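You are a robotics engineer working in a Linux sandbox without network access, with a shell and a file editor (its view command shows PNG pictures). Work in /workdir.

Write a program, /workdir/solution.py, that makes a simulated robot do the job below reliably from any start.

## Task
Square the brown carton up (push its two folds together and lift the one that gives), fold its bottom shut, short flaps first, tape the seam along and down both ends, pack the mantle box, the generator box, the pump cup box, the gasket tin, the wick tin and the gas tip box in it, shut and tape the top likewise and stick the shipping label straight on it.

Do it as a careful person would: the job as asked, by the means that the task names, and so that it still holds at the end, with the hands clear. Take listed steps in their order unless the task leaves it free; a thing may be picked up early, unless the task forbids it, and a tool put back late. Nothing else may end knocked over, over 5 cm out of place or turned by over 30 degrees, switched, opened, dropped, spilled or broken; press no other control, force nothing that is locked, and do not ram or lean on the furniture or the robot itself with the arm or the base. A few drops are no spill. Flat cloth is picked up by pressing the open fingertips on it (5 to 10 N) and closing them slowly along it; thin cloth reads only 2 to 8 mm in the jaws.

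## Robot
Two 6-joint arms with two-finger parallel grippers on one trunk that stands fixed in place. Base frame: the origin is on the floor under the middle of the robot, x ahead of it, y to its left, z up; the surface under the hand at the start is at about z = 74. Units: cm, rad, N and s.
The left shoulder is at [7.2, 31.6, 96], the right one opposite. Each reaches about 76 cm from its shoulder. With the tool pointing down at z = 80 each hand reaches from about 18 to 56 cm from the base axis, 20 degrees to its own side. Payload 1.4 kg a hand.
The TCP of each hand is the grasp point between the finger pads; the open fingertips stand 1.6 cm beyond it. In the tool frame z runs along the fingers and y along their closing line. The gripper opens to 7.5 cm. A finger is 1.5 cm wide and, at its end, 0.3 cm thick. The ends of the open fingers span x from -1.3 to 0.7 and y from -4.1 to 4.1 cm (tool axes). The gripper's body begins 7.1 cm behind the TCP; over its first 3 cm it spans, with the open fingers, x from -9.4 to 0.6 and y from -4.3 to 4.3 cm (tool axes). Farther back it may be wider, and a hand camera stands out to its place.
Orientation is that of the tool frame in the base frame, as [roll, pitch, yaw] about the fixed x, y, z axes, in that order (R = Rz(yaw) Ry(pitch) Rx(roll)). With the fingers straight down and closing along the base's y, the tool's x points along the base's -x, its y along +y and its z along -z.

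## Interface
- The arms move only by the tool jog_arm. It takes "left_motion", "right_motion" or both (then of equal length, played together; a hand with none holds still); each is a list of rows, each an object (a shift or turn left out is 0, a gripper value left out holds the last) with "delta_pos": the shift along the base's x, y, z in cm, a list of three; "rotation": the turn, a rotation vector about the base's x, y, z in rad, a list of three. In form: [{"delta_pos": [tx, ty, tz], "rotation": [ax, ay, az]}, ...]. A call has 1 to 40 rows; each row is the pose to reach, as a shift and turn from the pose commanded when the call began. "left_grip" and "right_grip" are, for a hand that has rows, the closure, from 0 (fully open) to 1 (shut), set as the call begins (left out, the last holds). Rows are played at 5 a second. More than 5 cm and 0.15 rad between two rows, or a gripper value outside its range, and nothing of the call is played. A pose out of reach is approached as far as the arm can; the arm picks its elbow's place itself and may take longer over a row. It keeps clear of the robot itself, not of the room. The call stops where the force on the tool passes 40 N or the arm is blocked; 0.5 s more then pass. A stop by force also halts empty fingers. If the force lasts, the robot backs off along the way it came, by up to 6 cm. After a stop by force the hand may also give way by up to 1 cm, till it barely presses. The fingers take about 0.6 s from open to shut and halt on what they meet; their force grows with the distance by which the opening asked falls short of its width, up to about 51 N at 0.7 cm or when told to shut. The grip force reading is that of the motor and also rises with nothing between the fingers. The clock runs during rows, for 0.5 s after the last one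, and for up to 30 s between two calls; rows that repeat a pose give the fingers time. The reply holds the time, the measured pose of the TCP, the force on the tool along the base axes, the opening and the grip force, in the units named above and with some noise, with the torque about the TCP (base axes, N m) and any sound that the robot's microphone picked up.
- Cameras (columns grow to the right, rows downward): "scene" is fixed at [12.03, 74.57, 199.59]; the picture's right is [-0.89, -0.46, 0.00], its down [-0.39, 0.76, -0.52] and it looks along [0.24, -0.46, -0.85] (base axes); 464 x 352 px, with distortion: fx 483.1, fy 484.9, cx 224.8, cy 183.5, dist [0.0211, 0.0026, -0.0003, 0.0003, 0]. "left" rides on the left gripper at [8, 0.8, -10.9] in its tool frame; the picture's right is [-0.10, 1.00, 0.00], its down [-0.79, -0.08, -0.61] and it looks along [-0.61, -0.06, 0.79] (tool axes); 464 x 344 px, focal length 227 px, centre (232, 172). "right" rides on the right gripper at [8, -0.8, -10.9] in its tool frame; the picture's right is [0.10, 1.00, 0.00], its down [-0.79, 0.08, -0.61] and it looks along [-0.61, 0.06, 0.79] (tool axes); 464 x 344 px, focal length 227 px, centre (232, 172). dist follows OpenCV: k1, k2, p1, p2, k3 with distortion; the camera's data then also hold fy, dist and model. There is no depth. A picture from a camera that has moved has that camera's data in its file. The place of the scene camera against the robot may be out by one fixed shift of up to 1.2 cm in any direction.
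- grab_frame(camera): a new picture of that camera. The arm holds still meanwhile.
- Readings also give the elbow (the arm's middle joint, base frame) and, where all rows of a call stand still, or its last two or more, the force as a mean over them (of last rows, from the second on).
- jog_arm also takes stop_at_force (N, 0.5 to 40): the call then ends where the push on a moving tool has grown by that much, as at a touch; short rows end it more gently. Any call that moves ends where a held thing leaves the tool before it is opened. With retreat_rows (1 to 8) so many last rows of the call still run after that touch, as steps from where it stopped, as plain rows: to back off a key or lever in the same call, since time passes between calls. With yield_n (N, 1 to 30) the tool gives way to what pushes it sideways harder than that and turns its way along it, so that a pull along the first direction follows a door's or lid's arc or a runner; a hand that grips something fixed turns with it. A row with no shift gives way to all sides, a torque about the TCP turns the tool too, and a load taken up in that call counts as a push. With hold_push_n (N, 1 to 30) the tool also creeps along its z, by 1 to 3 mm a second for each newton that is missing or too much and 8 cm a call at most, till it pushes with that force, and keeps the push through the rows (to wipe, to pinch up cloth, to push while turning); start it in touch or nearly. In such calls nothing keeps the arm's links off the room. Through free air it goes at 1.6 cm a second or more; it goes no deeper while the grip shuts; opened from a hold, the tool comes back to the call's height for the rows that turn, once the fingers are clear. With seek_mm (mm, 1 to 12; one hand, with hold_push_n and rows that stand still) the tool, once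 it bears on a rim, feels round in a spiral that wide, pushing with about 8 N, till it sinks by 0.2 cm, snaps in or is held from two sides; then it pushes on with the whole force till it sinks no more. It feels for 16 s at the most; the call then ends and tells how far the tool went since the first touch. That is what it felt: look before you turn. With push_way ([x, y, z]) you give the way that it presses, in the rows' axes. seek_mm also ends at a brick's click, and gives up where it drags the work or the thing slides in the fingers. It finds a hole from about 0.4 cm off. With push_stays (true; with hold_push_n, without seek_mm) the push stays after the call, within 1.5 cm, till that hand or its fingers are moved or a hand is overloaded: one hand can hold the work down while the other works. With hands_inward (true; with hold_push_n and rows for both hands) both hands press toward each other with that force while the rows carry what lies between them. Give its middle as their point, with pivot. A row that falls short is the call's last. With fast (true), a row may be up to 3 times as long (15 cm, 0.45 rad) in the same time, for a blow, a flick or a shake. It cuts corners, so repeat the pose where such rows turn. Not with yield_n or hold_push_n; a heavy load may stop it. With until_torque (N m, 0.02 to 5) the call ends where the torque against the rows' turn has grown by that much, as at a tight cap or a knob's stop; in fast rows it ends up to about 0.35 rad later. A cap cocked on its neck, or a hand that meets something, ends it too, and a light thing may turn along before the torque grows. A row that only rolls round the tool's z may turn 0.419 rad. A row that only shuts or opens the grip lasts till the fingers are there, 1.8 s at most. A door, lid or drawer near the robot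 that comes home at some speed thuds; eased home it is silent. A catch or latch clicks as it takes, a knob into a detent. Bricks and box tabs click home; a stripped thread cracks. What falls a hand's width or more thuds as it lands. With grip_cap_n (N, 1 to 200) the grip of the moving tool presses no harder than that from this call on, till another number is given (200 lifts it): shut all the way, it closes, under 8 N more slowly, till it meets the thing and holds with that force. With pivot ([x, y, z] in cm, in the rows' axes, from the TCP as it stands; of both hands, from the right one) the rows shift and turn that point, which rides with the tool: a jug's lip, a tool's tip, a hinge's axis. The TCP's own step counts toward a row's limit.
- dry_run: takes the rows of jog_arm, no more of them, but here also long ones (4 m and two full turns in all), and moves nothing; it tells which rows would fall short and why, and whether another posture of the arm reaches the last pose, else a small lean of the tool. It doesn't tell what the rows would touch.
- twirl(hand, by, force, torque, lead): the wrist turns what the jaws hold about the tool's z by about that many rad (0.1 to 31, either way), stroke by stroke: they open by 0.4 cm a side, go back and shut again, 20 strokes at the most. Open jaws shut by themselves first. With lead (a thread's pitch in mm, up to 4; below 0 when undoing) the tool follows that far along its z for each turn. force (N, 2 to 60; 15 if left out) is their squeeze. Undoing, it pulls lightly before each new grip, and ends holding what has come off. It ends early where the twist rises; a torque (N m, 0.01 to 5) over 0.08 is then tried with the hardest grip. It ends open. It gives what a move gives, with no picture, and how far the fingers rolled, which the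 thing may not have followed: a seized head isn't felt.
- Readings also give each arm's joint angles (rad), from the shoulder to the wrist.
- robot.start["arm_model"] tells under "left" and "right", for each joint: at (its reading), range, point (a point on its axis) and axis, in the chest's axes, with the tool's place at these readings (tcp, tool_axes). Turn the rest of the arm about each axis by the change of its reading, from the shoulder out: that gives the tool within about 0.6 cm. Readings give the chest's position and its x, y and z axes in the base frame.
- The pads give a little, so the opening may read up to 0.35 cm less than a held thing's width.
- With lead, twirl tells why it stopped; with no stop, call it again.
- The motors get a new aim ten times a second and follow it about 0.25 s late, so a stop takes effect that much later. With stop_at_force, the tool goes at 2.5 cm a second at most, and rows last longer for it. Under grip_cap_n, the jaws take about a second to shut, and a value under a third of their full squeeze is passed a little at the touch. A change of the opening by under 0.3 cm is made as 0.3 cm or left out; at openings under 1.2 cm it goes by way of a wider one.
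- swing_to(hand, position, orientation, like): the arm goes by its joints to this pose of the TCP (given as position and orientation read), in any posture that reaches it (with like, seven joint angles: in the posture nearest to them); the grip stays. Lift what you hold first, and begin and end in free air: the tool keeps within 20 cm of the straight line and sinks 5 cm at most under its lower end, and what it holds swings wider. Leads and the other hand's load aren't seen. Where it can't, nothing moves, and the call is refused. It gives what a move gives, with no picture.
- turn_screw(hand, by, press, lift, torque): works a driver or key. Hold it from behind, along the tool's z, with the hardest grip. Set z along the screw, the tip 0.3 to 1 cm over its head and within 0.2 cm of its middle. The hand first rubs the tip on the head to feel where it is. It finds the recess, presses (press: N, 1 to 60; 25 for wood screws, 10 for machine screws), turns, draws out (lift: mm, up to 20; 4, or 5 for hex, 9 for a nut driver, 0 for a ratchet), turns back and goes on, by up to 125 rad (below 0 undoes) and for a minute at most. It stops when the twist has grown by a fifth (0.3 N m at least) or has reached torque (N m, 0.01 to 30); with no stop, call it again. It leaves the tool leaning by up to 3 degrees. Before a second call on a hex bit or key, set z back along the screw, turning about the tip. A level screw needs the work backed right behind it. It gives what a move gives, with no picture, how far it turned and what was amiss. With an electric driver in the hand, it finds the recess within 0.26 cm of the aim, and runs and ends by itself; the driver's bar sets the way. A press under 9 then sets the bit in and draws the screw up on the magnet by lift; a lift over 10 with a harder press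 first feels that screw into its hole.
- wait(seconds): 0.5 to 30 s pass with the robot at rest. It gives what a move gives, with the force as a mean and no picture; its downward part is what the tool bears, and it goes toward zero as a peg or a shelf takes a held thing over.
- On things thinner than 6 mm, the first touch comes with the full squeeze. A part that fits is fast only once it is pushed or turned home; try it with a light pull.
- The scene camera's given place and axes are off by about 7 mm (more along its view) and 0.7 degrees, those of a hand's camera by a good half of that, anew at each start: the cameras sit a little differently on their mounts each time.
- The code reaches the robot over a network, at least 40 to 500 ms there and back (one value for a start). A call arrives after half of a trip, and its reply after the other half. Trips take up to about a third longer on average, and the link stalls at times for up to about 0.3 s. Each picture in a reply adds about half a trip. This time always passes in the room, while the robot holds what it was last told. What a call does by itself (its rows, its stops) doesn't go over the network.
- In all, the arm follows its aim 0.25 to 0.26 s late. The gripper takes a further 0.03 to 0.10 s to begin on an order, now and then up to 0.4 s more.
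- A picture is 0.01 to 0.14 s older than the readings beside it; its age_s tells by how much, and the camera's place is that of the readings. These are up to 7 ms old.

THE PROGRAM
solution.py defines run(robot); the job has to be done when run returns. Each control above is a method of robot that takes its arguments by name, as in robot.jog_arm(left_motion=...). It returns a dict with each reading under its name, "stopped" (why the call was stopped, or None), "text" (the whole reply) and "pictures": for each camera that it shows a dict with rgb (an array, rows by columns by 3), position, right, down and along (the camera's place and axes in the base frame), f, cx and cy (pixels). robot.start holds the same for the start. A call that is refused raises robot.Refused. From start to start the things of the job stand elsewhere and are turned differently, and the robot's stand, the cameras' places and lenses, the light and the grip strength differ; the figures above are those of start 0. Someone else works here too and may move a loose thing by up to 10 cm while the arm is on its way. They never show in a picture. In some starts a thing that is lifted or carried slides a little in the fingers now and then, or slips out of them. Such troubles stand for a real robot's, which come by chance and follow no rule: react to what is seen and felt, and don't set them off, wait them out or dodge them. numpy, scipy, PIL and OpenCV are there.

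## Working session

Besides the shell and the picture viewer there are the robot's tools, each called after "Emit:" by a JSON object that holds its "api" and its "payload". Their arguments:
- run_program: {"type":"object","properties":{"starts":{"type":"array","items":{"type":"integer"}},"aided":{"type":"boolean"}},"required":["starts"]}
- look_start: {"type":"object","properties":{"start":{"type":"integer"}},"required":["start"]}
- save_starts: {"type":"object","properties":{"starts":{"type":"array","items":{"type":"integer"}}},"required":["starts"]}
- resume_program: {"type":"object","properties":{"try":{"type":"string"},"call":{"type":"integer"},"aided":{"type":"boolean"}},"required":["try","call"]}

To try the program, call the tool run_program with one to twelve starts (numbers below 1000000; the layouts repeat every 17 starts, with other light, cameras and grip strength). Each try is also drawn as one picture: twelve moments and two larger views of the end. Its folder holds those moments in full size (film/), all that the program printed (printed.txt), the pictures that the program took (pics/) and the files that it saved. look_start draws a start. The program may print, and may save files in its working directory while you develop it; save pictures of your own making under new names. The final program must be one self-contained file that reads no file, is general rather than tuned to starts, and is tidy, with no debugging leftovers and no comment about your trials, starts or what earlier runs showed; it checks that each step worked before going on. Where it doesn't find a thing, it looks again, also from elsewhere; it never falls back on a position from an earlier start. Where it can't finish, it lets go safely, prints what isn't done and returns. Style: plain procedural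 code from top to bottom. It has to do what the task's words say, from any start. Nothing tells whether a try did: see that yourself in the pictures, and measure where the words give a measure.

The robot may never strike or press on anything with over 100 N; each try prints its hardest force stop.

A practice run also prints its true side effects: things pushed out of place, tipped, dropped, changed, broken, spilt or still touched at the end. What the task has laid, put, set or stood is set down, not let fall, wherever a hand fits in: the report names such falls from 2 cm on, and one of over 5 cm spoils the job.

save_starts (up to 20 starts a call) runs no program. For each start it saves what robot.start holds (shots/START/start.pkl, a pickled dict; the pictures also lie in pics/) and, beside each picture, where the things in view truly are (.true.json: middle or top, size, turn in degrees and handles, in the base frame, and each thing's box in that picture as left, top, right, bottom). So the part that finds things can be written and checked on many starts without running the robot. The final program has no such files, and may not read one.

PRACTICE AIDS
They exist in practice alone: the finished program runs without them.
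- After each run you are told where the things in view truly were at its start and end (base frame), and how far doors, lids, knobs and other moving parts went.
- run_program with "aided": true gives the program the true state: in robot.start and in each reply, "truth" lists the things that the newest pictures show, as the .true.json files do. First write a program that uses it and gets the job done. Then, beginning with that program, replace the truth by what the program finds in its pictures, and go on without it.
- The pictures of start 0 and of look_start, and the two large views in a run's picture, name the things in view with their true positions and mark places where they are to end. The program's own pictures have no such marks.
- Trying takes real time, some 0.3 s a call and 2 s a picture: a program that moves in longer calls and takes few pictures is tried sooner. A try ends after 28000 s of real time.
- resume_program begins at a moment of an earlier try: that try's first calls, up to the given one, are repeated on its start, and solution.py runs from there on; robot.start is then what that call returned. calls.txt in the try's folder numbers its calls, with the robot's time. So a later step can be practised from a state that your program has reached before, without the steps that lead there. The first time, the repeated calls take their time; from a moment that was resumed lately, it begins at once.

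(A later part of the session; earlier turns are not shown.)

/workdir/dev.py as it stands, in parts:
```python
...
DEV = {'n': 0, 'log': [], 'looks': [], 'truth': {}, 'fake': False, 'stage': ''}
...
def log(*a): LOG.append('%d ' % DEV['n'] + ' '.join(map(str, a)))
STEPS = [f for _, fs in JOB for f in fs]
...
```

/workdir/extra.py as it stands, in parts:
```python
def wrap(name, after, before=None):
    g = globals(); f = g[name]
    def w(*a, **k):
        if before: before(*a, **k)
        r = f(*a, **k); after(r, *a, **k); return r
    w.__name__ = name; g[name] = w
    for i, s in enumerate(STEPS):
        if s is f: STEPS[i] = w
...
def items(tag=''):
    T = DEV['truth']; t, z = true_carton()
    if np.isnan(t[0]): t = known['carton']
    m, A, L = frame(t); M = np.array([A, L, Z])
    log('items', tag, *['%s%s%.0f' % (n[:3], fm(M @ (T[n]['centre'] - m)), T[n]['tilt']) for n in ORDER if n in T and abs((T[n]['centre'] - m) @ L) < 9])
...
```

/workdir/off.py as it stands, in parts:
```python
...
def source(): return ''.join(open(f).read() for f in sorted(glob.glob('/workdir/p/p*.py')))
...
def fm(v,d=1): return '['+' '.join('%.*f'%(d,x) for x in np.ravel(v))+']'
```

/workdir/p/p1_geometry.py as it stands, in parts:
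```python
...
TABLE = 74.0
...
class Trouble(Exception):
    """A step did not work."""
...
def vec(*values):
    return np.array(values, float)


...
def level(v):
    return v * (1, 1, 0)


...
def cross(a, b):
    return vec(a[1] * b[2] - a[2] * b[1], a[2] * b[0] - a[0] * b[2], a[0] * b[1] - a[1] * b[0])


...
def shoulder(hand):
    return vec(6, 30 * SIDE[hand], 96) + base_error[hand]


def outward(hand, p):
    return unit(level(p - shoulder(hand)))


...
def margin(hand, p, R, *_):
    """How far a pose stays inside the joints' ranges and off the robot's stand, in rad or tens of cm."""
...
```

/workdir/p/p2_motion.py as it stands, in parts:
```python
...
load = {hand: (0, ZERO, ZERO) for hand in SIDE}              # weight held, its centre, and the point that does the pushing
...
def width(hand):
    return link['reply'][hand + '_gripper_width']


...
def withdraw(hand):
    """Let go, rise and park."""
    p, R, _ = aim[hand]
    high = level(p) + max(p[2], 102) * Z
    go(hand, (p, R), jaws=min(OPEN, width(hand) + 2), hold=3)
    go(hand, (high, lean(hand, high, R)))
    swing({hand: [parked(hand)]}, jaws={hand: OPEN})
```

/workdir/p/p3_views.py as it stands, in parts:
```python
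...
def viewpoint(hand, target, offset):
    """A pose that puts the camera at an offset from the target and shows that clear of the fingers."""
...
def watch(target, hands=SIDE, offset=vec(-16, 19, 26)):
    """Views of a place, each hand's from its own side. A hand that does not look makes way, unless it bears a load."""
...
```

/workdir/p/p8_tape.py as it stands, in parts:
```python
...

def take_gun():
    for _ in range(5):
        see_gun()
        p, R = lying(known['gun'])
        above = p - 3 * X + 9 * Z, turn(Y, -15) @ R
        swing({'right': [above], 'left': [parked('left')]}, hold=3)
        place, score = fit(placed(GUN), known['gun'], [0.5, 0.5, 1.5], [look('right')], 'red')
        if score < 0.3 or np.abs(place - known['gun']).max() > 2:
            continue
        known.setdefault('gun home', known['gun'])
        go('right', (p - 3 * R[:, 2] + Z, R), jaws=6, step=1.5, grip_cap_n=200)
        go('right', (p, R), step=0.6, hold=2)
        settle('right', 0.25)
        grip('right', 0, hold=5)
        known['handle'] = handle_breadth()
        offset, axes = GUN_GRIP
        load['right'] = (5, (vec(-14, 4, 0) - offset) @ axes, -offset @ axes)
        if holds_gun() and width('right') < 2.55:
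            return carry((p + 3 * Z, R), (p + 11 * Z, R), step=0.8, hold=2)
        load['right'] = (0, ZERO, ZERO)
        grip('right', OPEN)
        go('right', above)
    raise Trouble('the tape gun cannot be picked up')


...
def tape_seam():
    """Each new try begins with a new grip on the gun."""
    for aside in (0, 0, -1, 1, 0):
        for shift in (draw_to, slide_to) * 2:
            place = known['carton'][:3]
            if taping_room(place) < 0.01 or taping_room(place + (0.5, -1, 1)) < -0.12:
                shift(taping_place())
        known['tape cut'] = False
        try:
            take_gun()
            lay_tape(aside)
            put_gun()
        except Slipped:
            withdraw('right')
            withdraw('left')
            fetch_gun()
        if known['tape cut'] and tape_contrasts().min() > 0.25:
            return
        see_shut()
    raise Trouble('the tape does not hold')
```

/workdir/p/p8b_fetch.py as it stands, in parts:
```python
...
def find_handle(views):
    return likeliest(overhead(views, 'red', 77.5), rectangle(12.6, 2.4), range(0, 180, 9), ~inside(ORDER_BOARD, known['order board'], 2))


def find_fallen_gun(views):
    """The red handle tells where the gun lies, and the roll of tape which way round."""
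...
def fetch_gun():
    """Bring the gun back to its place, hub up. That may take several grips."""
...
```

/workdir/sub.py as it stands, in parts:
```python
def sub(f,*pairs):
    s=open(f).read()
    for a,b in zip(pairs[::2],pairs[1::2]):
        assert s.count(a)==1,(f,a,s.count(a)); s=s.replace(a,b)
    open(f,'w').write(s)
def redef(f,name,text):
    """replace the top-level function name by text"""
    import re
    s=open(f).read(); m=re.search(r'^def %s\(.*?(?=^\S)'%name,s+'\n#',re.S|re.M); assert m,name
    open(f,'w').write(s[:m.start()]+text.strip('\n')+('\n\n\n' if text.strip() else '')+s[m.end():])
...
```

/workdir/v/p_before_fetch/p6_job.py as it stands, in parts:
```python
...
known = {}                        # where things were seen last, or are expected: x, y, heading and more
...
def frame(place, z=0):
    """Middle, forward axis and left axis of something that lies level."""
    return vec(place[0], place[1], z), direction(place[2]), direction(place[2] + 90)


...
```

```bash
cd /workdir && cat p/p9_pack.py p/pa_label.py p/pz_run.py; cat dev.py
```

```text
# ---------------------------------------------------------------- turning the carton over and packing it

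# Per item: where the hand lets go in the carton (along, to the left, height, pitch) and how far beyond the item's middle it grips.
# The ends stay low, because the short flaps swing down into the carton when they are creased.
SLOTS = {'mantle box': (-0.4, 2.4, 78.1, 0, 1.7), 'generator box': (-0.4, -3, 78.1, 0, 2.4), 'pump cup box': (-0.5, -2.9, 80, 0, 0.5),
         'gasket tin': (4.7, 3.2, 77.8, 24, 0), 'wick tin': (-0.5, 2.6, 80.6, 0, 0), 'gas tip box': (4.1, -3.3, 77.8, 24, 0)}
FRAGILE = {'mantle box'}


def packing_place():
    """Where the left hand can stand upright inside the carton."""
    y = free_place(rectangle(25, 17), vec(42, 4, 0), 2)[1]
    return free_place(rectangle(25, 17), vec(max(42 + 0.5 * (y - 4), known['table edge'] + 6.5), y, 0), 2)


def tip_over():
    """Clamp the long walls near their near end, lift that end and lead it on till the carton stands on its far end."""
    middle, ahead, _ = frame(known['carton'])
    start, y = middle - 6.5 * ahead, free_place(rectangle(20, 17), vec(47, 0, 0))[1]

    def clamp(x, z, spin, part, gap=0, force=0):
        def waypoint(hand):
            out = direction((1 - part) * known['carton'][2] + 90 * SIDE[hand])
            toe = 0.24 + (1 - part) * (-0.19 if hand == 'left' else 0.06)
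            R = tool(toe * X - SIDE[hand] * Y - 0.165 * Z, turn(Y, 70 + spin) @ X)
            return tipped(vec(x, start[1] + part * (y - start[1]), z) + (7.95 + gap) * out, R, -force * out)
        return waypoint

    swing({hand: [clamp(start[0] + 3, 97, 0, 0, 5)(hand)] for hand in SIDE}, jaws=dict.fromkeys(SIDE, 0), grip_cap_n=200)
    both(clamp(start[0], 88.8, 0, 0, 2), step=2)
    both(clamp(start[0], 88.8, 0, 0), clamp(start[0], 88.8, 0, 0, 0, 5), step=0.6, hold=2)
    way = ((start[0] + 1.5, 93, 20, 0.2), (38.5, 97.7, 55, 0.7), (43, 97, 80, 1), (48, 95.2, 88, 1), (52.8, 91.6, 90, 1))
    both(*[clamp(*place, 0, 5) for place in way], step=0.7, angle=0.05, hold=2)
    both(clamp(*way[-1]), clamp(*way[-1], 3), clamp(48, 99, 70, 1, 7), step=1)
    known['on end'] = vec(50.6, y, 0)


def see_on_end():
    """Whether the carton is seen to stand on its end."""
    corners, faces = open_carton(UPRIGHT)(np.zeros(8))
    model = placed(((corners - 79.2 * Z) @ turn(Y, -90).T + 85.3 * Z, faces + [[4, 5, 6, 7]]))
    views = []
    for offset in (vec(-22, 22, 22), vec(-24, 14, 28)):
        views += watch(frame(known['on end'], 88)[0] - 4 * X, SIDE, offset)
        place, score = best_fit(model, [known['on end'] + x * X for x in (-3, 0, 3)], [2, 1.5, 5], views, 'tan', 20)
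        if score > 0.16:
            known['on end'] = place
            return True
    return False


def take_top_flap():
    """Grip the left top flap of the carton that stands on its end. Tells whether that worked."""
    middle, ahead, left = frame(known['on end'], 85.4)
    p, R = middle - 10.4 * ahead + 7.7 * left, tool(tilted(ahead, 82), -Z)
    before, above = (p - 4.8 * ahead + 0.7 * Z, R), (p - 5.5 * ahead + 9 * Z + left, turn(left, 18) @ R)
    swing({'left': [above], 'right': [parked('right')]}, jaws={'left': 4.2})
    go('left', before, (p, R), step=1, hold=2)
    grip('left', 0, hold=5)
    if width('left') > 0.12:
        return True
    go('left', before, above, jaws=4.2, step=1)
    return False


def set_upright():
    """Let the carton swing under the hand that holds its top flap, and set it down."""
    def held(p, pitch):
        return p, tool(tilted(X, pitch), -X - Z)

    known['carton'], known['rim'] = np.r_[packing_place(), np.zeros(5)], UPRIGHT
    (p, R, _), end = aim['left'], frame(known['carton'], 89.7)[0] + 7.7 * Y
    go('left', (p + 3 * Z, R), held(vec(39, (p[1] + end[1]) / 2, 92), 55), held(vec(40.5, end[1] - 1, 94), 25),
       (end + 2.5 * Z, lean('left', *held(end + 2.5 * Z, 0), 0.04)), step=1, angle=0.05)
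    go('left', (end - 0.4 * Z, lean('left', *held(end, -3), 0.04)), step=0.5, hold=2)
    grip('left', 3)
    go('left', held(end + 7 * Z, 15))
    see_carton((2, 2, 5, 1, 4, 4, 4, 5))


def turn_over():
    for _ in range(3):
        tip_over()
        if see_on_end():
            break
        see_carton((3, 3, 8, 0.5, 0.1, 0.1, 0.1, 0.1))
    else:
        raise Trouble('the carton does not tip onto its end')
    if not any((attempt == 0 or see_on_end()) and take_top_flap() for attempt in range(3)):
        raise Trouble('the top flap cannot be gripped')
    set_upright()


def clear_of_carton(p, R):
    middle, ahead, left = frame(known['carton'])
    local = np.abs((p + HAND_CORNERS @ R.T - middle) @ np.array([ahead, left, Z]).T)
    return (local > (HALF_LENGTH + 2, HALF_WIDTH + 2.2, UPRIGHT + FLAP + 2)).any(1).all()


def grasp(name):
    """How to take an item: the pose, and the width that comes between the jaws."""
    _, length, breadth, _ = ORDER[name]
    wished, beyond = SLOTS[name][3:]
    turns = range(0, 360, 15 if 'tin' in name else 90 if length < 5.5 else 180)
    options = [(abs(pitch - wished) * (0.3 + length / 9) + 1.5 * abs(side) + 1.2 * abs(skew) + 9 * (quarter % 180 > 0) * (length > breadth),
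                quarter, pitch, side, skew)
               for quarter in turns for pitch in range(-12, 49, 4) for side in range(-18, 19, 6) for skew in (0, -8, 8)]
    for _, quarter, pitch, side, skew in sorted(options):
        along, across = direction(known[name][2] + quarter + skew), breadth if quarter % 180 == 0 else length
        R = turn(along, side) @ tool(tilted(along, pitch), -along)
        p = frame(known[name], BOARD + 1 + abs(sin(side)) * across / 3)[0] + beyond * along - 1.6 * R[2, 2] * Z + 0.3 * R[:, 0]
        if all(margin('left', q, R) > 0.07 and clear_of_carton(q, R) for q in (p, p - 4 * R[:, 2])):
            return p, R, across
    raise Trouble('the %s is out of reach' % name)


def see_item(name):
    """Look for an item all over the left half of the table."""
    views = []
    for target in (known[name], known['order board'], packing_place() + 16 * Y):
        views += watch(frame(target, BOARD)[0], ['left'], vec(-12, -3, 30))
        place, score = find_item(name, views, within(known[name], 14 + 16 * (len(views) - 1)) & ~inside(rectangle(25, 18), known['carton']))
        if score > least_score(name):
            known[name] = place
            return
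    raise Trouble('the %s is not to be seen' % name)


def take_item(name):
    """Pick an item up; gives the pose that the hand took it at."""
    for _ in range(5):
        p, R, across = grasp(name)
        swing({'left': [over('left', p, R, 17), over('left', p, R, 11)], 'right': [parked('right')] * 2}, jaws={'left': OPEN}, hold=3)
        place, score = fit_item(name, [look('left')], known[name])
        if score < least_score(name):
            see_item(name)
            continue
        moved, known[name] = np.linalg.norm(place[:2] - known[name][:2]), place
        if moved > 1.5:
            continue
        p, R, across = grasp(name)
        swing({'left': [over('left', p, R, 10), over('left', p, R, 4)]}, jaws={'left': min(OPEN, across + 2.6)}, grip_cap_n=200)
        go('left', (p, R), step=0.8, hold=2)
        grip('left', 0, hold=8, grip_cap_n=14 if name in FRAGILE else 28)
        if min(abs(width('left') - size) for size in ORDER[name][1:]) < 0.7 and go('left', over('left', p, R, 4), over('left', p, R, 12), step=1.5):
            return p, R
        go('left', aim['left'], over('left', p, R, 11), jaws=OPEN, grip_cap_n=200, step=1)
    raise Trouble('the %s cannot be picked up' % name)


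def dangles(name, p, R):
    """Whether a long item, taken at a pose, is seen to have swung down about the grip."""
    colour, length, breadth, height = ORDER[name]
    if length < 6:
        return False
    corners, faces = placed(prism(rectangle(length, breadth), BOARD, BOARD + height))(known[name][:3])
    corners = (corners - p) @ R
    corners -= corners.mean(0) * Y
    view = dict(look('left'), camera=mounted('left'))
    swung = best_fit(lambda x: (corners @ turn(Y, x[0]).T + x[1:], faces), [(angle, 0, 0, 0) for angle in (0, -35, -70)],
                     [12, 0.3, 0.15, 0.35], [view], colour)[0][0]
    return abs(swung) > 30


def put_back(name, p, R):
    """Stand a dangling item's low end where it lay, and lay the item down about that end."""
    reach = ORDER[name][1] / 2 + SLOTS[name][4]
    along = -unit(level(R[:, 0]))
    arc = [p + reach * ((cos(angle) - 1) * along + sin(angle) * Z) for angle in range(60, -1, -15)]
    arc = [(point, lean('left', point, R, 0.07)) for point in [arc[0] + 5 * Z] + arc]
    go('left', *by_joints('left', aim['left'], beside_carton(), over('left', p, R, 17), arc[0]), step=2.2, angle=0.1)
    go('left', *arc, step=0.6, hold=2)
    grip('left', OPEN, grip_cap_n=200)
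    go('left', over('left', p, R, 11))


def in_carton(along, aside, height, pitch):
    """A pose of the left hand in or over the carton, pitched further where reaching there takes that.

    A pitched hand also leans sideways, which lets its fingers come nearer to the wall.
    """
    middle, ahead, left = frame(known['carton'])
    p = middle + along * ahead + aside * left + height * Z
    options = [(p, turn(ahead, 0.08 * pitch * aside) @ tool(tilted(ahead, angle), -ahead)) for angle in range(pitch, 45)]
    return max(options, key=lambda option: min(margin('left', *option), 0.06))


def beside_carton():
    return in_carton(-2, 17, 101, 0)


def stow(name, taken_at, R):
    """Lower the held item through the middle of the opening, where the hand fits, and let go of it in its slot.

    Tells whether it is in the carton. An item that hangs askew lands on its far edge and falls back, so it is let go farther on.
    """
    along, aside, height, pitch, _ = SLOTS[name]
    slant, entry = np.clip(math.degrees(math.asin(-R[2, 0])) - pitch, -10, 35), 0.2 + 0.163 * pitch
    along, height = along + 0.05 * slant, height + 0.02 * abs(slant) * (height > 79)
    beyond = max(along, entry + 1.1) if pitch else along          # the far row comes down clear of the near one
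    places = [(entry, aside / 2, z) for z in (100.5, 97, 94, 90, 87, 84)] + [(entry, aside, 83.3), ((entry + beyond) / 2, aside, 81.5)]
    for _ in range(3):
        way = [in_carton(*place, pitch) for place in places]
        if go('left', *by_joints('left', aim['left'], beside_carton()), way[0], step=2.2, angle=0.1, hold=1):
            if dangles(name, taken_at, R):
                put_back(name, taken_at, R)
                return False
            go('left', *way[1:], *[in_carton(end, aside, height, pitch) for end in (beyond, along)], step=0.8, angle=0.05, hold=2)
        p, (middle, ahead, left) = aim['left'][0], frame(known['carton'])
        over_opening = abs((p - middle) @ ahead) < 8 and abs((p - middle) @ left) < 5
        let_go = width('left') < 1.5 or over_opening and p[2] < height + 3
        if let_go:
            grip('left', min(OPEN, width('left') + 1), grip_cap_n=200)
        if over_opening:
            go('left', *[waypoint for waypoint in way[:0:-1] if waypoint[0][2] > p[2]], way[0], step=1.3, angle=0.07)
        see_carton((1, 1, 3, 0.5, 3, 3, 3, 3), SIDE if let_go else ['right'])
        if let_go:
            return over_opening
        swing({'right': [parked('right')]})
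    raise Trouble('the %s does not go into the carton' % name)


def pack():
    for name in ORDER:
        if not any(stow(name, *take_item(name)) for _ in range(4)):
            raise Trouble('the %s keeps slipping from the fingers' % name)




# ---------------------------------------------------------------- the label

LABEL_ASIDE = 3.4                 # the label lies on the left flap, from the seam to the edge


def on_label(middle, ahead, pitch, length=0, angle=0, back=0, up=0):
    """The right hand pinching the near end of a label, of which a length is lifted by an angle."""
    p = middle + (-4 - back + length * (1 - cos(angle))) * ahead + (up + length * sin(angle)) * Z
    return tipped(p, tool(tilted(ahead, 90 - pitch), cross(Z, ahead)))


def see_label():
    views = []
    for offset in (vec(-14, -5, 22), vec(-10, -12, 26), vec(-18, -9, 26)):
        views += watch(frame(known['label'], FEEDER_TOP)[0], ['right'], offset)
        place, score = find_label(views, within(known['label'], 13))
        if score > 0.4:
            known['label'] = place
            return
    raise Trouble('the label is not to be seen')


def take_label():
    """Peel the label off upward; pulling it back would drag the feeder along."""
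    for _ in range(4):
        see_label()
        middle, ahead, _ = frame(known['label'], FEEDER_TOP)
        swing({'right': [on_label(middle, ahead, 45, back=6, up=10)], 'left': [parked('left')]}, jaws={'right': 3.4}, hold=3, grip_cap_n=200)
        place, score = find_label([look('right')], within(known['label'], 13))
        if score < 0.3 or np.linalg.norm(place[:2] - known['label'][:2]) > 1.2:
            continue
        if not swing({'right': [on_label(middle, ahead, 30, back=4.5, up=0.6)]}, hold=2):
            continue
        settle('right')
        go('right', on_label(middle, ahead, 26), step=0.6, hold=2)
        grip('right', 0, hold=5)
        go('right', *[on_label(middle, ahead, angle + 8, length, angle) for length, angle in ((2, 25), (3, 35), (4.5, 45), (6.5, 50), (11, 50))],
           step=0.4, hold=2)
        go('right', on_label(middle, ahead, 35, up=15), step=1, hold=2)
        if find_label([look('right')], within(known['label'], 13))[1] < 0.3:
            return
    raise Trouble('the label does not come off its feeder')


def stick_label():
    """Roll the label down from its far end, hold it with the left hand, draw the fingers out and press it on all over."""
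    middle, ahead, left = top_frame()
    middle = middle + LABEL_ASIDE * left
    go('right', *by_joints('right', aim['right'], on_label(middle, ahead, 30, 9.7, 36, up=7)), on_label(middle, ahead, 25, 9.7, 36, up=1.5), step=2, hold=2)
    settle('right')
    go('right', *[on_label(middle, ahead, 22, *lift) for lift in ((9.7, 34), (7, 28), (4.5, 22), (2.5, 15))], step=0.5, hold=2)
    swing({'left': [dab(6, 12, 8), dab(5, LABEL_ASIDE, 2)]}, jaws={'left': 0})
    go('left', dab(5, LABEL_ASIDE, 0), dab(5, LABEL_ASIDE, 0, 5), step=0.5, hold=2)
    go('right', on_label(middle, ahead, 22, up=1), jaws=1.5, hold=3)
    go('right', on_label(middle, ahead, 22, back=5, up=1), step=0.5)
    go('right', on_label(middle - 12 * left, ahead, 40, back=6, up=12))
    for along in (3, 1, -1, -3, -4.8):
        go('left', dab(along + 2, LABEL_ASIDE, 1), dab(along, LABEL_ASIDE, 1), dab(along, LABEL_ASIDE, 0), dab(along, LABEL_ASIDE, 0, 5), step=0.6, hold=1)
    go('left', dab(-4.8, LABEL_ASIDE, 0), dab(-3, 8, 10), step=1.5)


def check_label():
    views = see_carton()
    middle, _, left = top_frame()
    middle = middle + LABEL_ASIDE * left
    place, score = fit(placed(prism(LABEL, middle[2], middle[2])), np.r_[middle[:2], known['carton'][2]], [1.2, 1.2, 6], views, 'white')
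    if score < 0.3 or abs(place[2] - known['carton'][2]) > 8:
        raise Trouble('the label does not lie straight on the carton')


# ---------------------------------------------------------------- the job

JOB = [('finding the things', [survey]),
       ('squaring the carton', [lay_out, hook_flap, square_up, stand_up, true_up]),
       ('folding the bottom shut', [fold_flaps]),
       ('taping the bottom', [tape_seam]),
       ('turning the carton over', [turn_over]),
       ('packing', [pack]),
       ('folding the top shut', [fold_flaps]),
       ('taping the top', [tape_seam]),
       ('sticking the label on', [take_label, stick_label, check_label])]


def let_go(hand):
    """Set down what the hand still holds, and take it clear."""
    p, R, _ = aim[hand]
    if hand == 'right' and holds_gun():
        go(hand, (p + 6 * Z, lean(hand, p + 6 * Z, R)))
        put_gun()
    elif grips(hand):
        low = level(p) + min(p[2], BOARD + 2.5) * Z
        go(hand, (low, lean(hand, low, R)), step=0.5, stop_at_force=6)
    withdraw(hand)


def run(robot):
    link.update(robot=robot, reply=robot.start)
    for hand in SIDE:
        restart(hand)
    for done, (_, steps) in enumerate(JOB):
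        try:
            for step in steps:
                step()
        except (Trouble, robot.Refused) as trouble:
            print('Stopped: %s. Not done: %s.' % (trouble, ', '.join(name for name, _ in JOB[done:])))
            break
    else:
        print('The carton is packed, taped and labelled.')
    for hand in SIDE:
        try:
            let_go(hand)
        except (Trouble, robot.Refused) as trouble:
            print('The %s hand could not be taken clear: %s.' % (hand, trouble))


# ================= development harness =================
import pickle, base64, traceback, time
np.set_printoptions(precision=2, suppress=True, linewidth=170)
DEV = {'n': 0, 'log': [], 'looks': [], 'truth': {}, 'fake': False, 'stage': ''}
STATE = ['joint_error', 'base_error', 'mount_error', 'white', 'command', 'aim', 'lag', 'bias', 'load', 'borne', 'known']
def fm(v, d=1): return '[' + ' '.join('%.*f' % (d, x) for x in np.ravel(v)) + ']'
class Proxy:
    def __init__(s, robot): s.r = robot; s.start = robot.start; s.Refused = getattr(robot, 'Refused', Exception)
    def jog_arm(s, **a):
        r = s.r.jog_arm(**a); DEV['n'] += 1
        now = dict(command, **{h: (command[h][0] + a[h + '_motion'][-1]['delta_pos'], rotation(a[h + '_motion'][-1]['rotation']) @ command[h][1]) for h in SIDE if h + '_motion' in a})
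        DEV['log'].append((DEV['n'], DEV['stage'], {k: v for k, v in r.items() if k not in ('pictures', 'arm_model', 'truth')}, now, dict(aim), [h for h in SIDE if h + '_motion' in a], dict(load), dict(borne)))
        x = ' | '.join(l[:150] for l in r['text'].split('\n') if l and not l.startswith(('clock', 'left_', 'right_', 'chest', 'stopped')) and 'joints allow' not in l and 'heard: rip' not in l and 'stops so far' not in l)
        if r['stopped'] or x: log('!', (r['stopped'] or '')[:110], x)
        return r
    def swing_to(s, **a):
        DEV['n'] += 1; log('! realign'); return s.r.swing_to(**a)
    def wait(s, **a):
        DEV['n'] += 1; return s.r.wait(**a)
    def grab_frame(s, camera):
        r = s.r.grab_frame(camera=camera); DEV['n'] += 1
        T = {o['name']: o for o in r.get('truth') or []}
        if DEV.get('tn') != DEV['n'] - 1: DEV['truth'] = {}
        DEV['tn'] = DEV['n']; DEV['truth'].update(T)
        if not DEV['fake']:
            DEV['looks'].append(dict(n=DEV['n'], stage=DEV['stage'], hand=camera, png=cv2.imencode('.png', r['pictures'][camera]['rgb'])[1], cam={k: v for k, v in r['pictures'][camera].items() if k != 'rgb'}, truth=T,
                                     w=width(camera) if camera in SIDE else 0))
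        return r
LOG = []
def log(*a): LOG.append('%d ' % DEV['n'] + ' '.join(map(str, a)))
STEPS = [f for _, fs in JOB for f in fs]
exec(EXTRA)
def run(robot):
    link.update(robot=Proxy(robot), reply=robot.start)
    for hand in SIDE: restart(hand)
    steps = [s if callable(s) else s[1] for s in STEPS]; names = []
    for f in steps: names.append(f.__name__ + ('2' if f.__name__ in names else ''))
    k = 0; states = {}; g = globals()
    if BLOB:
        st = pickle.loads(base64.b64decode(BLOB)); k = names.index(st['stage']) + 1; DEV['n'] = st['n']
        for a in STATE: g[a].update(st[a])
        if DEV['fake']: link['reply'] = dict(link['reply'], **st['reply'])
    def keep(key, name): states[key] = pickle.loads(pickle.dumps(dict({a: g[a] for a in STATE}, stage=name, n=DEV['n'], reply={k: v for k, v in link['reply'].items() if k not in ('pictures', 'arm_model', 'truth')})))
    DEV['keep'] = lambda: keep(str(DEV['n']), names[names.index(DEV['stage']) - 1])
    try:
        for f, name in list(zip(steps, names))[k:]:
            DEV['stage'] = name; log('--', name); f(); keep(name, name)
            if name == STOP: break
        print('DONE', DEV['n'], link['reply']['clock']); log('DONE')
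    except Exception as e:
        log('FAILED', repr(e)[:100]); print('FAILED', DEV['stage'], DEV['n'], repr(e)[:200], ' < '.join('%s:%d' % (f.name, f.lineno) for f in traceback.extract_tb(e.__traceback__)[:0:-1][:5]))
    if not DEV['fake'] and not STOP:
        DEV['stage'] = 'end'
        for hand in SIDE:
            try: let_go(hand)
            except Exception as e: print('let_go', repr(e))
    if not DEV['fake']:
        open('log.txt', 'w').write('\n'.join(LOG) + '\n'); pickle.dump(states, open('states.pkl', 'wb')); pickle.dump({k: DEV[k] for k in ('log', 'looks')}, open('dev.pkl', 'wb'))
```

```bash
cd /workdir && cat an34.py; echo ------; cat an35.py | head -40; echo -----; cat off.py; echo ----; cat sub.py; echo; ls runs | tail -30
```

```text
import sys,time
from off import *
G={}; exec(source(),G); globals().update({k:v for k,v in G.items() if not k.startswith('__')})
P={17:(30.8,-25,78.1,-8,0,0),18:(70,-20,77.4,200,22,-90),19:(27.8,-23,74.6,10,34,-90),20:(64,7,77.4,290,22,-90),21:(60,-3,77.4,241,22,-90),22:(37.3,-50.3,78.1,28,0,0),23:(37.5,-28.1,77.3,-4,0,180),24:(65,7,77.3,267,22,-90),26:(37.6,-25.4,76.9,16,0,0)}
for s,x in P.items():
    restore(G,'runs/142_start%d'%s,'fold_flaps'); G['known']['gun home']=known['gun']; t=time.time(); x=np.array(x,float); n=len(list(grips_on_gun(x)))
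    xx,y=known['table edge'],known['gun'][1]+10
    M=[margin('right',*viewpoint('right',frame((*target,0),TABLE)[0],vec(-back,0,38))) for target, back in (((xx + 20, y - 5), 8), ((xx + 2, y + 4), 0), ((xx + 36, y + 4), 16), ((64, -4), 16))]
    M+=[margin('right',*viewpoint('right',x[:3],vec(-max(0, 0.4 * (x[0] - 30)), -side, 34))) for side in (-5,7)]
    try: pick,way,rest=plan_fetch(x); o='%s z%s up %.0f -> %s z%s x%s'%(fm(pick[0]),fm(pick[1][:,2]),way[0][0][2]-pick[0][2],fm(rest[0]),fm(rest[1][:,2]),fm(rest[1][:,0]))
    except Trouble as e: o=str(e)
    print(s,n,o,'home',fm(known['gun']),fm(M,2),'%.1fs'%(time.time()-t))
------
from off import *
G={}; exec(source(),G); globals().update({k:v for k,v in G.items() if not k.startswith('__')})
for s,place in ((19,vec(27.8,-23,74.6,10,34,-90)),(19,vec(20.4,-23.1,75.4,0,29,-90)),(21,vec(60,-3,77.4,241,22,-90))):
  restore(G,'runs/142_start%d'%s,'fold_flaps'); axes=gun_axes(*place[3:]); up=turn(X,90)@Z; print(s)
  for side,facing,along in itertools.product((0,12) if s==19 else (0,25),(1,) if s==19 else (-1,),(3.5,0,-3)):
    o=[]
    for pitch in (-45,-30,-15,0,15):
        held = along * X - 0.4 * up, tool(X * sin(pitch) - up * cos(pitch), -facing * X)
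        p, R = place[:3] + axes @ held[0], axes @ turn(X, side) @ held[1]
        c=np.linalg.norm(held[0] + held[1] @ vec(-9.4, 0, -7.1) - TAPE_ROLL[0].mean(0)); pts=p+HAND_CORNERS@R.T
        o.append('c%.0f f%3.0f m%5.2f'%(c,(pts[:,2]-floor_under(pts)).min(),min(margin('right',p,R),margin('right',p-4*R[:,2],R))))
    print(side,along,' | '.join(o))
-----
"""offline access to a run"""
import glob,pickle,cv2,numpy as np,json,os
np.set_printoptions(precision=2,suppress=True,linewidth=170)
def source(): return ''.join(open(f).read() for f in sorted(glob.glob('/workdir/p/p*.py')))
def folder(s): return glob.glob('/workdir/runs/11[234]_start%d'%s)[0]
KEYS=('joint_error','base_error','mount_error','white')
def restore(g,run,stage='survey',keys=KEYS+('known',)):
    st=pickle.load(open(run+'/states.pkl','rb'))[stage]
    for a in keys: g[a].update(st[a])
def looks(g,run,stage=None):
    L=[l for l in pickle.load(open(run+'/dev.pkl','rb'))['looks'] if stage in (None,l['stage'])]
    V=[dict(g['make_view'](l['hand'],dict(l['cam'],rgb=cv2.imdecode(l['png'],1)),l['w']>7),n=l['n'],truth=l['truth'],stage=l['stage']) for l in L if l['hand']!='scene']
    return V,{k:o for l in L for k,o in l['truth'].items()}
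def surveyed(g,s,again=False):
    """views of survey s under the present calibration code (cached)"""
    f='/workdir/v/cal_%d.pkl'%s
    if again or not os.path.exists(f):
        for h in g['SIDE']:
            g['joint_error'][h]=np.zeros(6); g['mount_error'][h]=np.zeros(6); g['base_error'][h]=np.zeros(3); g['white'][h]=np.zeros(2); g['command'][h]=(np.zeros(3),np.eye(3))
        V,T=looks(g,folder(s)); keep=g['pose']; g['pose']=lambda h:(); g['calibrate'](V); g['pose']=keep; g['balance'](V)
        pickle.dump({k:g[k] for k in KEYS},open(f,'wb'))
    for k,v in pickle.load(open(f,'rb')).items(): g[k].update(v)
    return looks(g,folder(s))
def fm(v,d=1): return '['+' '.join('%.*f'%(d,x) for x in np.ravel(v))+']'
----
def sub(f,*pairs):
    s=open(f).read()
    for a,b in zip(pairs[::2],pairs[1::2]):
        assert s.count(a)==1,(f,a,s.count(a)); s=s.replace(a,b)
    open(f,'w').write(s)
def redef(f,name,text):
    """replace the top-level function name by text"""
    import re
    s=open(f).read(); m=re.search(r'^def %s\(.*?(?=^\S)'%name,s+'\n#',re.S|re.M); assert m,name
    open(f,'w').write(s[:m.start()]+text.strip('\n')+('\n\n\n' if text.strip() else '')+s[m.end():])
J='p/p6_job.py'

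138_start13
138_start14
138_start15
138_start16
139_start14
140_start11
140_start12
140_start13
140_start14
140_start15
140_start16
141_start16
142_start17
142_start18
142_start19
142_start20
142_start21
142_start22
142_start23
142_start24
142_start25
142_start26
143_start30
143_start33
143_start37
143_start38
143_start39
143_start40
143_start41
143_start42
```

```bash
cd /workdir && cat > an36.py <<'E'
from off import *
G={}; exec(source(),G); globals().update({k:v for k,v in G.items() if not k.startswith('__')})
for h in (30,34,38):
  for rad in (22,26,30):
    o=[]
    for t in ((22,-25),(30,-25),(40,-40),(50,-25),(60,-20),(70,-20),(64,5),(37,-50),(25,-45)):
        target=vec(*t,76); out=outward('right',target); back=max(0,np.linalg.norm(level(target-shoulder('right')))-rad)
        o.append(min(margin('right',*viewpoint('right',target,-back*out+a*cross(Z,out)+h*Z)) for a in (-6,0,6)))
    print(h,rad,fm(o,2))
E
python3 an36.py
```

```text
30 22 [0.15 0.13 0.34 0.33 0.31 0.30 0.29 0.34 0.13]
30 26 [0.15 0.06 0.20 0.30 0.32 0.34 0.33 0.24 0.07]
30 30 [0.15 0.06 0.17 0.22 0.26 0.29 0.30 0.08 0.07]
34 22 [0.06 0.06 0.15 0.30 0.32 0.34 0.34 0.18 0.08]
34 26 [0.06 0.08 0.13 0.19 0.27 0.29 0.30 0.08 0.08]
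34 30 [0.06 0.08 0.10 0.16 0.20 0.23 0.24 0.13 0.08]
38 22 [-0.05 0.02 0.07 0.09 0.23 0.28 0.28 0.06 0.02]
38 26 [-0.05 0.01 0.08 0.07 0.14 0.22 0.23 0.07 0.01]
38 30 [-0.05 0.01 0.07 0.08 0.11 0.14 0.16 0.09 0.01]
```

```bash
cd /workdir && cat > t.py <<'E'
from sub import *
F='p/p8b_fetch.py'
redef(F,'see_fallen_gun','''
def view_from_above(target, aside=0):
    """The right hand's view of a place, from as nearly above it as the arm reaches."""
    out = outward('right', target)
    back = max(0, np.linalg.norm(level(target - shoulder('right'))) - 24)
    return watch(target, ['right'], (33 * Z - back * out + aside * cross(Z, out)) * (1, -1, 1))[0]


def see_fallen_gun():
    x, y = known['table edge'], known['gun home'][1] + 10
    views = []
    for target in ((x + 18, y - 5), (x + 3, y + 4), (x + 36, y + 4), (64, -4)):
        views.append(view_from_above(vec(*target, TABLE)))
        guess = find_handle(views)
        if guess[3] > 0.3:
            score, place = find_fallen_gun([view_from_above(frame(guess, 77)[0], aside) for aside in (-6, 6)])
            if score > 0.3:
                return place
    raise Trouble('the fallen tape gun is not to be seen')
''')
E
python3 t.py; cat runs/142_start17/log.txt | tail -8; sed -n 1,5p v/extra_base.py >/dev/null; ls v | head -50; python3 - <<'E'
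import pickle
for s in range(17,27):
    st=pickle.load(open('/workdir/runs/142_start%d/states.pkl'%s,'rb')); print(s,[(k,v['stage']) for k,v in st.items()][-2:])
E
```

```text
148 -- tape_seam
150 gun at [61.8 -29.6 -0.4] 0.65 [61.7 -29.7 78.1]
158 breadth 83.1 0.0
164 held 0.59
166 !  heard: thud
167 dropped at 9 45 [40.3 -22.5 98.2] w5.0
178 fallen ([39.7, -24.7, 78.1], [[30.2, -25.0, 78.1]], -8.0, 0) home [61.8 -29.6 -0.4] carton [38.8 -5.8 14.5]
178 DONE
V1.pkl
V29.pkl
V8.pkl
a.png
a.txt
all1.png
all2.png
b.png
b.txt
c.png
cal_0.pkl
cal_1.pkl
cal_10.pkl
cal_11.pkl
cal_12.pkl
cal_13.pkl
cal_14.pkl
cal_15.pkl
cal_16.pkl
cal_2.pkl
cal_3.pkl
cal_4.pkl
cal_5.pkl
cal_6.pkl
cal_7.pkl
cal_8.pkl
cal_9.pkl
cala.pkl
calb.pkl
extra_base.py
known_0.pkl
known_1.pkl
known_10.pkl
known_11.pkl
known_12.pkl
known_13.pkl
known_14.pkl
known_15.pkl
known_16.pkl
known_2.pkl
known_3.pkl
known_4.pkl
known_5.pkl
known_6.pkl
known_7.pkl
known_8.pkl
known_9.pkl
lay.png
m.png
m1.pkl
17 [('169', 'fold_flaps'), ('tape_seam', 'tape_seam')]
18 [('160', 'fold_flaps'), ('tape_seam', 'tape_seam')]
19 [('169', 'fold_flaps'), ('tape_seam', 'tape_seam')]
20 [('169', 'fold_flaps'), ('tape_seam', 'tape_seam')]
21 [('169', 'fold_flaps'), ('tape_seam', 'tape_seam')]
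22 [('169', 'fold_flaps'), ('tape_seam', 'tape_seam')]
23 [('169', 'fold_flaps'), ('tape_seam', 'tape_seam')]
24 [('201', 'fold_flaps'), ('tape_seam', 'tape_seam')]
25 [('169', 'fold_flaps'), ('tape_seam', 'tape_seam')]
26 [('168', 'fold_flaps'), ('tape_seam', 'tape_seam')]
```

```bash
cd /workdir && cat > t.py <<'E'
from sub import *
sub('p/p8_tape.py','''            withdraw('left')
            fetch_gun()
''','''            withdraw('left')
            recover_gun()
''')
s=open('p/p8b_fetch.py').read().rstrip('\n')+'''


def recover_gun():
    """What can be done without the gun goes on even if that stays where it fell."""
    try:
        fetch_gun()
    except Trouble as trouble:
        known['gun lost'] = trouble
        withdraw('right')


def check_gun():
    if 'gun lost' in known:
        raise known['gun lost']
'''
open('p/p8b_fetch.py','w').write(s)
sub('p/p8_tape.py','''def take_gun():
    for''','''def take_gun():
    check_gun()
    for''')
sub('p/pz_run.py',"""[take_label, stick_label, check_label])]""","""[take_label, stick_label, check_label]),
       ('putting the tape gun back', [check_gun])]""")
E
python3 t.py; cp v/extra_base.py extra.py; cat >> extra.py <<'E'

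def gtruth():
    o = DEV['truth'].get('red tape gun'); return o and (o['centre'], o['handles'], o['yaw'], o['tilt'])
wrap('see_fallen_gun', lambda r: log('fallen seen', fm(r), 'true', gtruth()))
wrap('plan_fetch', lambda r, *a: log('plan', fm(r[0][0]), fm(r[0][1][:, 2]), '->', fm(r[2][0]), fm(r[2][1][:, 2])))
wrap('lay_down', lambda r, *a: log('laid'), lambda *a: log('laying w%.2f' % width('right')))
_ts = tape_seam
def tape_seam():
    known.setdefault('gun home', known['gun'])
    withdraw('right'); withdraw('left'); recover_gun(); log('recovered', known.get('gun lost')); _ts()
STEPS[7] = tape_seam
E
python3 build.py runs/142_start17 169 tape_seam; python3 an34.py 2>&1 | cut -c1-170
```

```text
resume call 169
17 17 [34.3 -25.5 77.7] z[0.3 -0.0 -1.0] up 10 -> [42.6 -26.4 77.7] z[0.3 -0.0 -1.0] x[-1.0 0.0 -0.3] home [61.9 -29.6 -0.6] [0.11 0.07 0.10 -0.45 0.07 0.10] 0.1s
18 0 the fallen tape gun is out of reach home [67.5 -29.0 0.9] [0.10 0.08 -0.70 -0.49 -0.45 0.07] 0.0s
19 0 the fallen tape gun is out of reach home [64.6 -40.5 0.4] [0.10 0.08 -0.02 -0.58 0.10 0.09] 0.0s
20 0 the fallen tape gun is out of reach home [52.7 -42.1 0.5] [0.13 0.01 0.17 -0.44 -3.22 -1.03] 0.0s
21 0 the fallen tape gun is out of reach home [56.5 -30.6 0.3] [0.12 0.08 0.18 -0.65 -1.44 0.00] 0.0s
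22 30 [40.4 -48.7 77.7] z[0.2 0.1 -1.0] up 10 -> [34.3 -44.0 77.7] z[0.3 -0.0 -1.0] x[-1.0 0.0 -0.3] home [53.5 -47.4 -1.0] [0.09 0.05 0.14 -0.37 0.13 -0.03] 0.1s
23 33 [41.0 -28.3 76.9] z[0.3 -0.0 -1.0] up 10 -> [38.5 -26.4 80.4] z[0.3 1.0 -0.1] x[-0.9 0.2 -0.4] home [57.7 -35.2 2.0] [0.08 0.09 0.13 -0.47 0.13 0.06] 0.1s
24 0 the fallen tape gun is out of reach home [61.4 -39.0 2.0] [0.10 0.08 0.17 -0.52 -3.34 -1.18] 0.0s
26 34 [41.0 -24.4 76.5] z[0.2 0.1 -1.0] up 10 -> [41.8 -36.0 77.7] z[0.3 0.0 -1.0] x[-1.0 -0.0 -0.3] home [61.2 -39.1 0.1] [0.10 0.08 0.18 -0.49 0.12 0.08] 0.1s
```

Emit:
{"api": "resume_program", "payload": {"try": "runs/142_start17", "call": 169, "aided": true}}

```text
start 17: the program ran to its end; ended at 627 s after 86 calls; force stops 0; side effects: none; picture: runs/144_start17/film.png
truly, at the start (base frame, cm): brown carton middle [40.6, 9.5, 74.2], turned -90.0 degrees; mantle box middle [56.5, 28.7, 76.7], turned 175.0 degrees; brown carton inside top [36.2, 9.5, 81.8], turned -90.0 degrees; generator box middle [57.2, 50.2, 76.4], turned 175.0 degrees; pump cup box middle [46.0, 29.3, 76.6], turned 179.0 degrees; gasket tin middle [57.6, 39.2, 76.4], turned 175.0 degrees; wick tin middle [46.6, 39.8, 76.8], turned 179.0 degrees; gas tip box middle [46.2, 50.8, 76.5], turned 179.0 degrees; shipping label middle [48.1, -40.1, 82.7], turned -91.0 degrees; brown carton back bottom flap middle [31.8, -5.5, 75.1], turned to 0.0 degrees (shut 90.0, open 0.0); brown carton front bottom flap middle [31.7, 9.5, 74.2], turned to 0.0 degrees (shut 90.0, open 0.0); brown carton left bottom flap middle [32.1, 13.0, 74.8], turned to 0.0 degrees (shut 90.0, open 0.0); brown carton back wall middle [40.7, -5.5, 75.1], turned to 178.0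 degrees (shut 90.0, open 0.0); brown carton left wall middle [40.6, 13.0, 74.8], turned to 2.0 degrees (shut 90.0, open 0.0); brown carton back top flap middle [49.6, -5.5, 75.1], turned to 0.0 degrees (shut 90.0, open 0.0); order board middle [52.1, 40.0, 74.6], turned 177.0 degrees
truly, at the end (base frame, cm): brown carton middle [35.9, 1.0, 86.6], turned -159.0 degrees; mantle box middle [56.5, 28.7, 76.7], turned 175.0 degrees; brown carton inside top [38.6, -5.8, 91.7], turned -159.0 degrees; generator box middle [57.2, 50.2, 76.4], turned 175.0 degrees; pump cup box middle [46.0, 29.3, 76.6], turned 179.0 degrees; gasket tin middle [57.6, 39.2, 76.4], turned 175.0 degrees; wick tin middle [46.6, 39.8, 76.8], turned 179.0 degrees; gas tip box middle [46.2, 50.8, 76.5], turned 179.0 degrees; shipping label middle [48.1, -40.1, 82.7], turned -91.0 degrees; brown carton front bottom flap middle [37.2, -2.2, 91.9], turned to 90.3 degrees (shut 90.0, open 0.0); brown carton right bottom flap middle [31.5, -8.7, 91.9], turned to 90.0 degrees (shut 90.0, open 0.0); brown carton back bottom flap middle [39.4, -9.6, 92.6], turned to 90.2 degrees (shut 90.0, open 0.0); brown carton left bottom flap middle [45.1, -3.1, 91.9], turned to 90.0 degrees (shut 90.0, open 0.0); brown carton right wall middle [28.0, -10.3, 87.2], turned to 87.5 degrees (shut 90.0, open 0.0); brown carton back wall middle [40.9, -13.5, 87.8], turned to 92.5 degrees (shut 90.0, open 0.0); brown carton left wall middle [48.9, -2.2, 87.2], turned to 87.5 degrees (shut 90.0, open 0.0)
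truly, parts that move: brown carton back bottom flap turns from 90 (shut) to 0 (open) degrees: 0 at the start, -11.4 to 90.3 on the way, 90.2 at the end; brown carton front bottom flap turns from 90 (shut) to 0 (open) degrees: 0 at the start, -0.5 to 90.3 on the way, 90.3 at the end; brown carton left bottom flap turns from 90 (shut) to 0 (open) degrees: 0 at the start, 0 to 172 on the way, 90 at the end; brown carton back wall turns from 90 (shut) to 0 (open) degrees: 178 at the start, 45 to 178 on the way, 92.5 at the end; brown carton left wall turns from 90 (shut) to 0 (open) degrees: 2 at the start, 2 to 135 on the way, 87.5 at the end; brown carton back top flap turns from 90 (shut) to 0 (open) degrees: 0 at the start, -1.1 to 7.5 on the way, 1.3 at the end; brown carton left top flap turns from 90 (shut) to 0 (open) degrees: 0 at the start, -1.3 to 0 on the way, -1.1 at the end; brown carton front top flap turns from 90 (shut) to 0 (open) degrees: 0 at the start, -1.3 to 3.8 on the way, 1.1 at the end
FAILED tape_seam 255 Trouble('a pose is out of reach') move:361 < swing:420 < watch:555 < see_carton:1069 < w:5
```

```bash
cd /workdir && cat runs/144_start17/log.txt | cut -c1-200
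```

```text
169 -- tape_seam
178 carton [38.9 -5.8] [15 -5 90 90 52 64] 0.26 true [39.0 -6.0] [15 -2 88 89 53 53] z86.6
190 fallen seen [30.8 -25.1 78.3 351.9 0.1 -0.6] true ([39.7, -24.7, 78.1], [[30.2, -25.0, 78.1]], -8.0, 0)
190 plan [34.3 -25.6 77.9] [0.3 -0.0 -1.0] -> [42.5 -26.4 77.7] [0.3 -0.0 -1.0]
196 laying w2.19
202 laid
208 fallen seen [38.8 -26.3 77.9 -0.6 2.2 0.4] true None
208 recovered None
210 gun at [61.8 -29.9 -0.8] 0.66 [61.7 -29.9 78.1]
218 breadth 84.4 0.2
224 held 0.63
227 breadth 84.3 -0.0
230 gun [12.7 -5.2 5.0]rip est [11.6 0.7 -4.5] 3 true [11.2 0.6 -4.2] 3 side 2 skew -2/-2 F [-3 0 -1] [37.3 -5.7] [11 -2 90 90 90 90]
231 heard rip
234 gun [9.0 1.1 15.0]rip est [8.0 0.1 1.0] 15 true [7.7 0.2 1.0] 16 side 1 skew 0/0 F [1 -0 -9] [37.3 -5.7] [11 -2 90 90 90 90]
239 gun [-2.5 1.1 44.0]rip est [-3.4 0.1 1.5] 45 true [-3.7 0.2 1.2] 46 side 1 skew 1/0 F [0 0 -9] [37.7 -5.6] [11 nan 90 90 90 90]
242 heard rip rip
243 heard rip snap
246 laying w2.19
252 laid
255 FAILED Trouble('a pose is out of reach')
```

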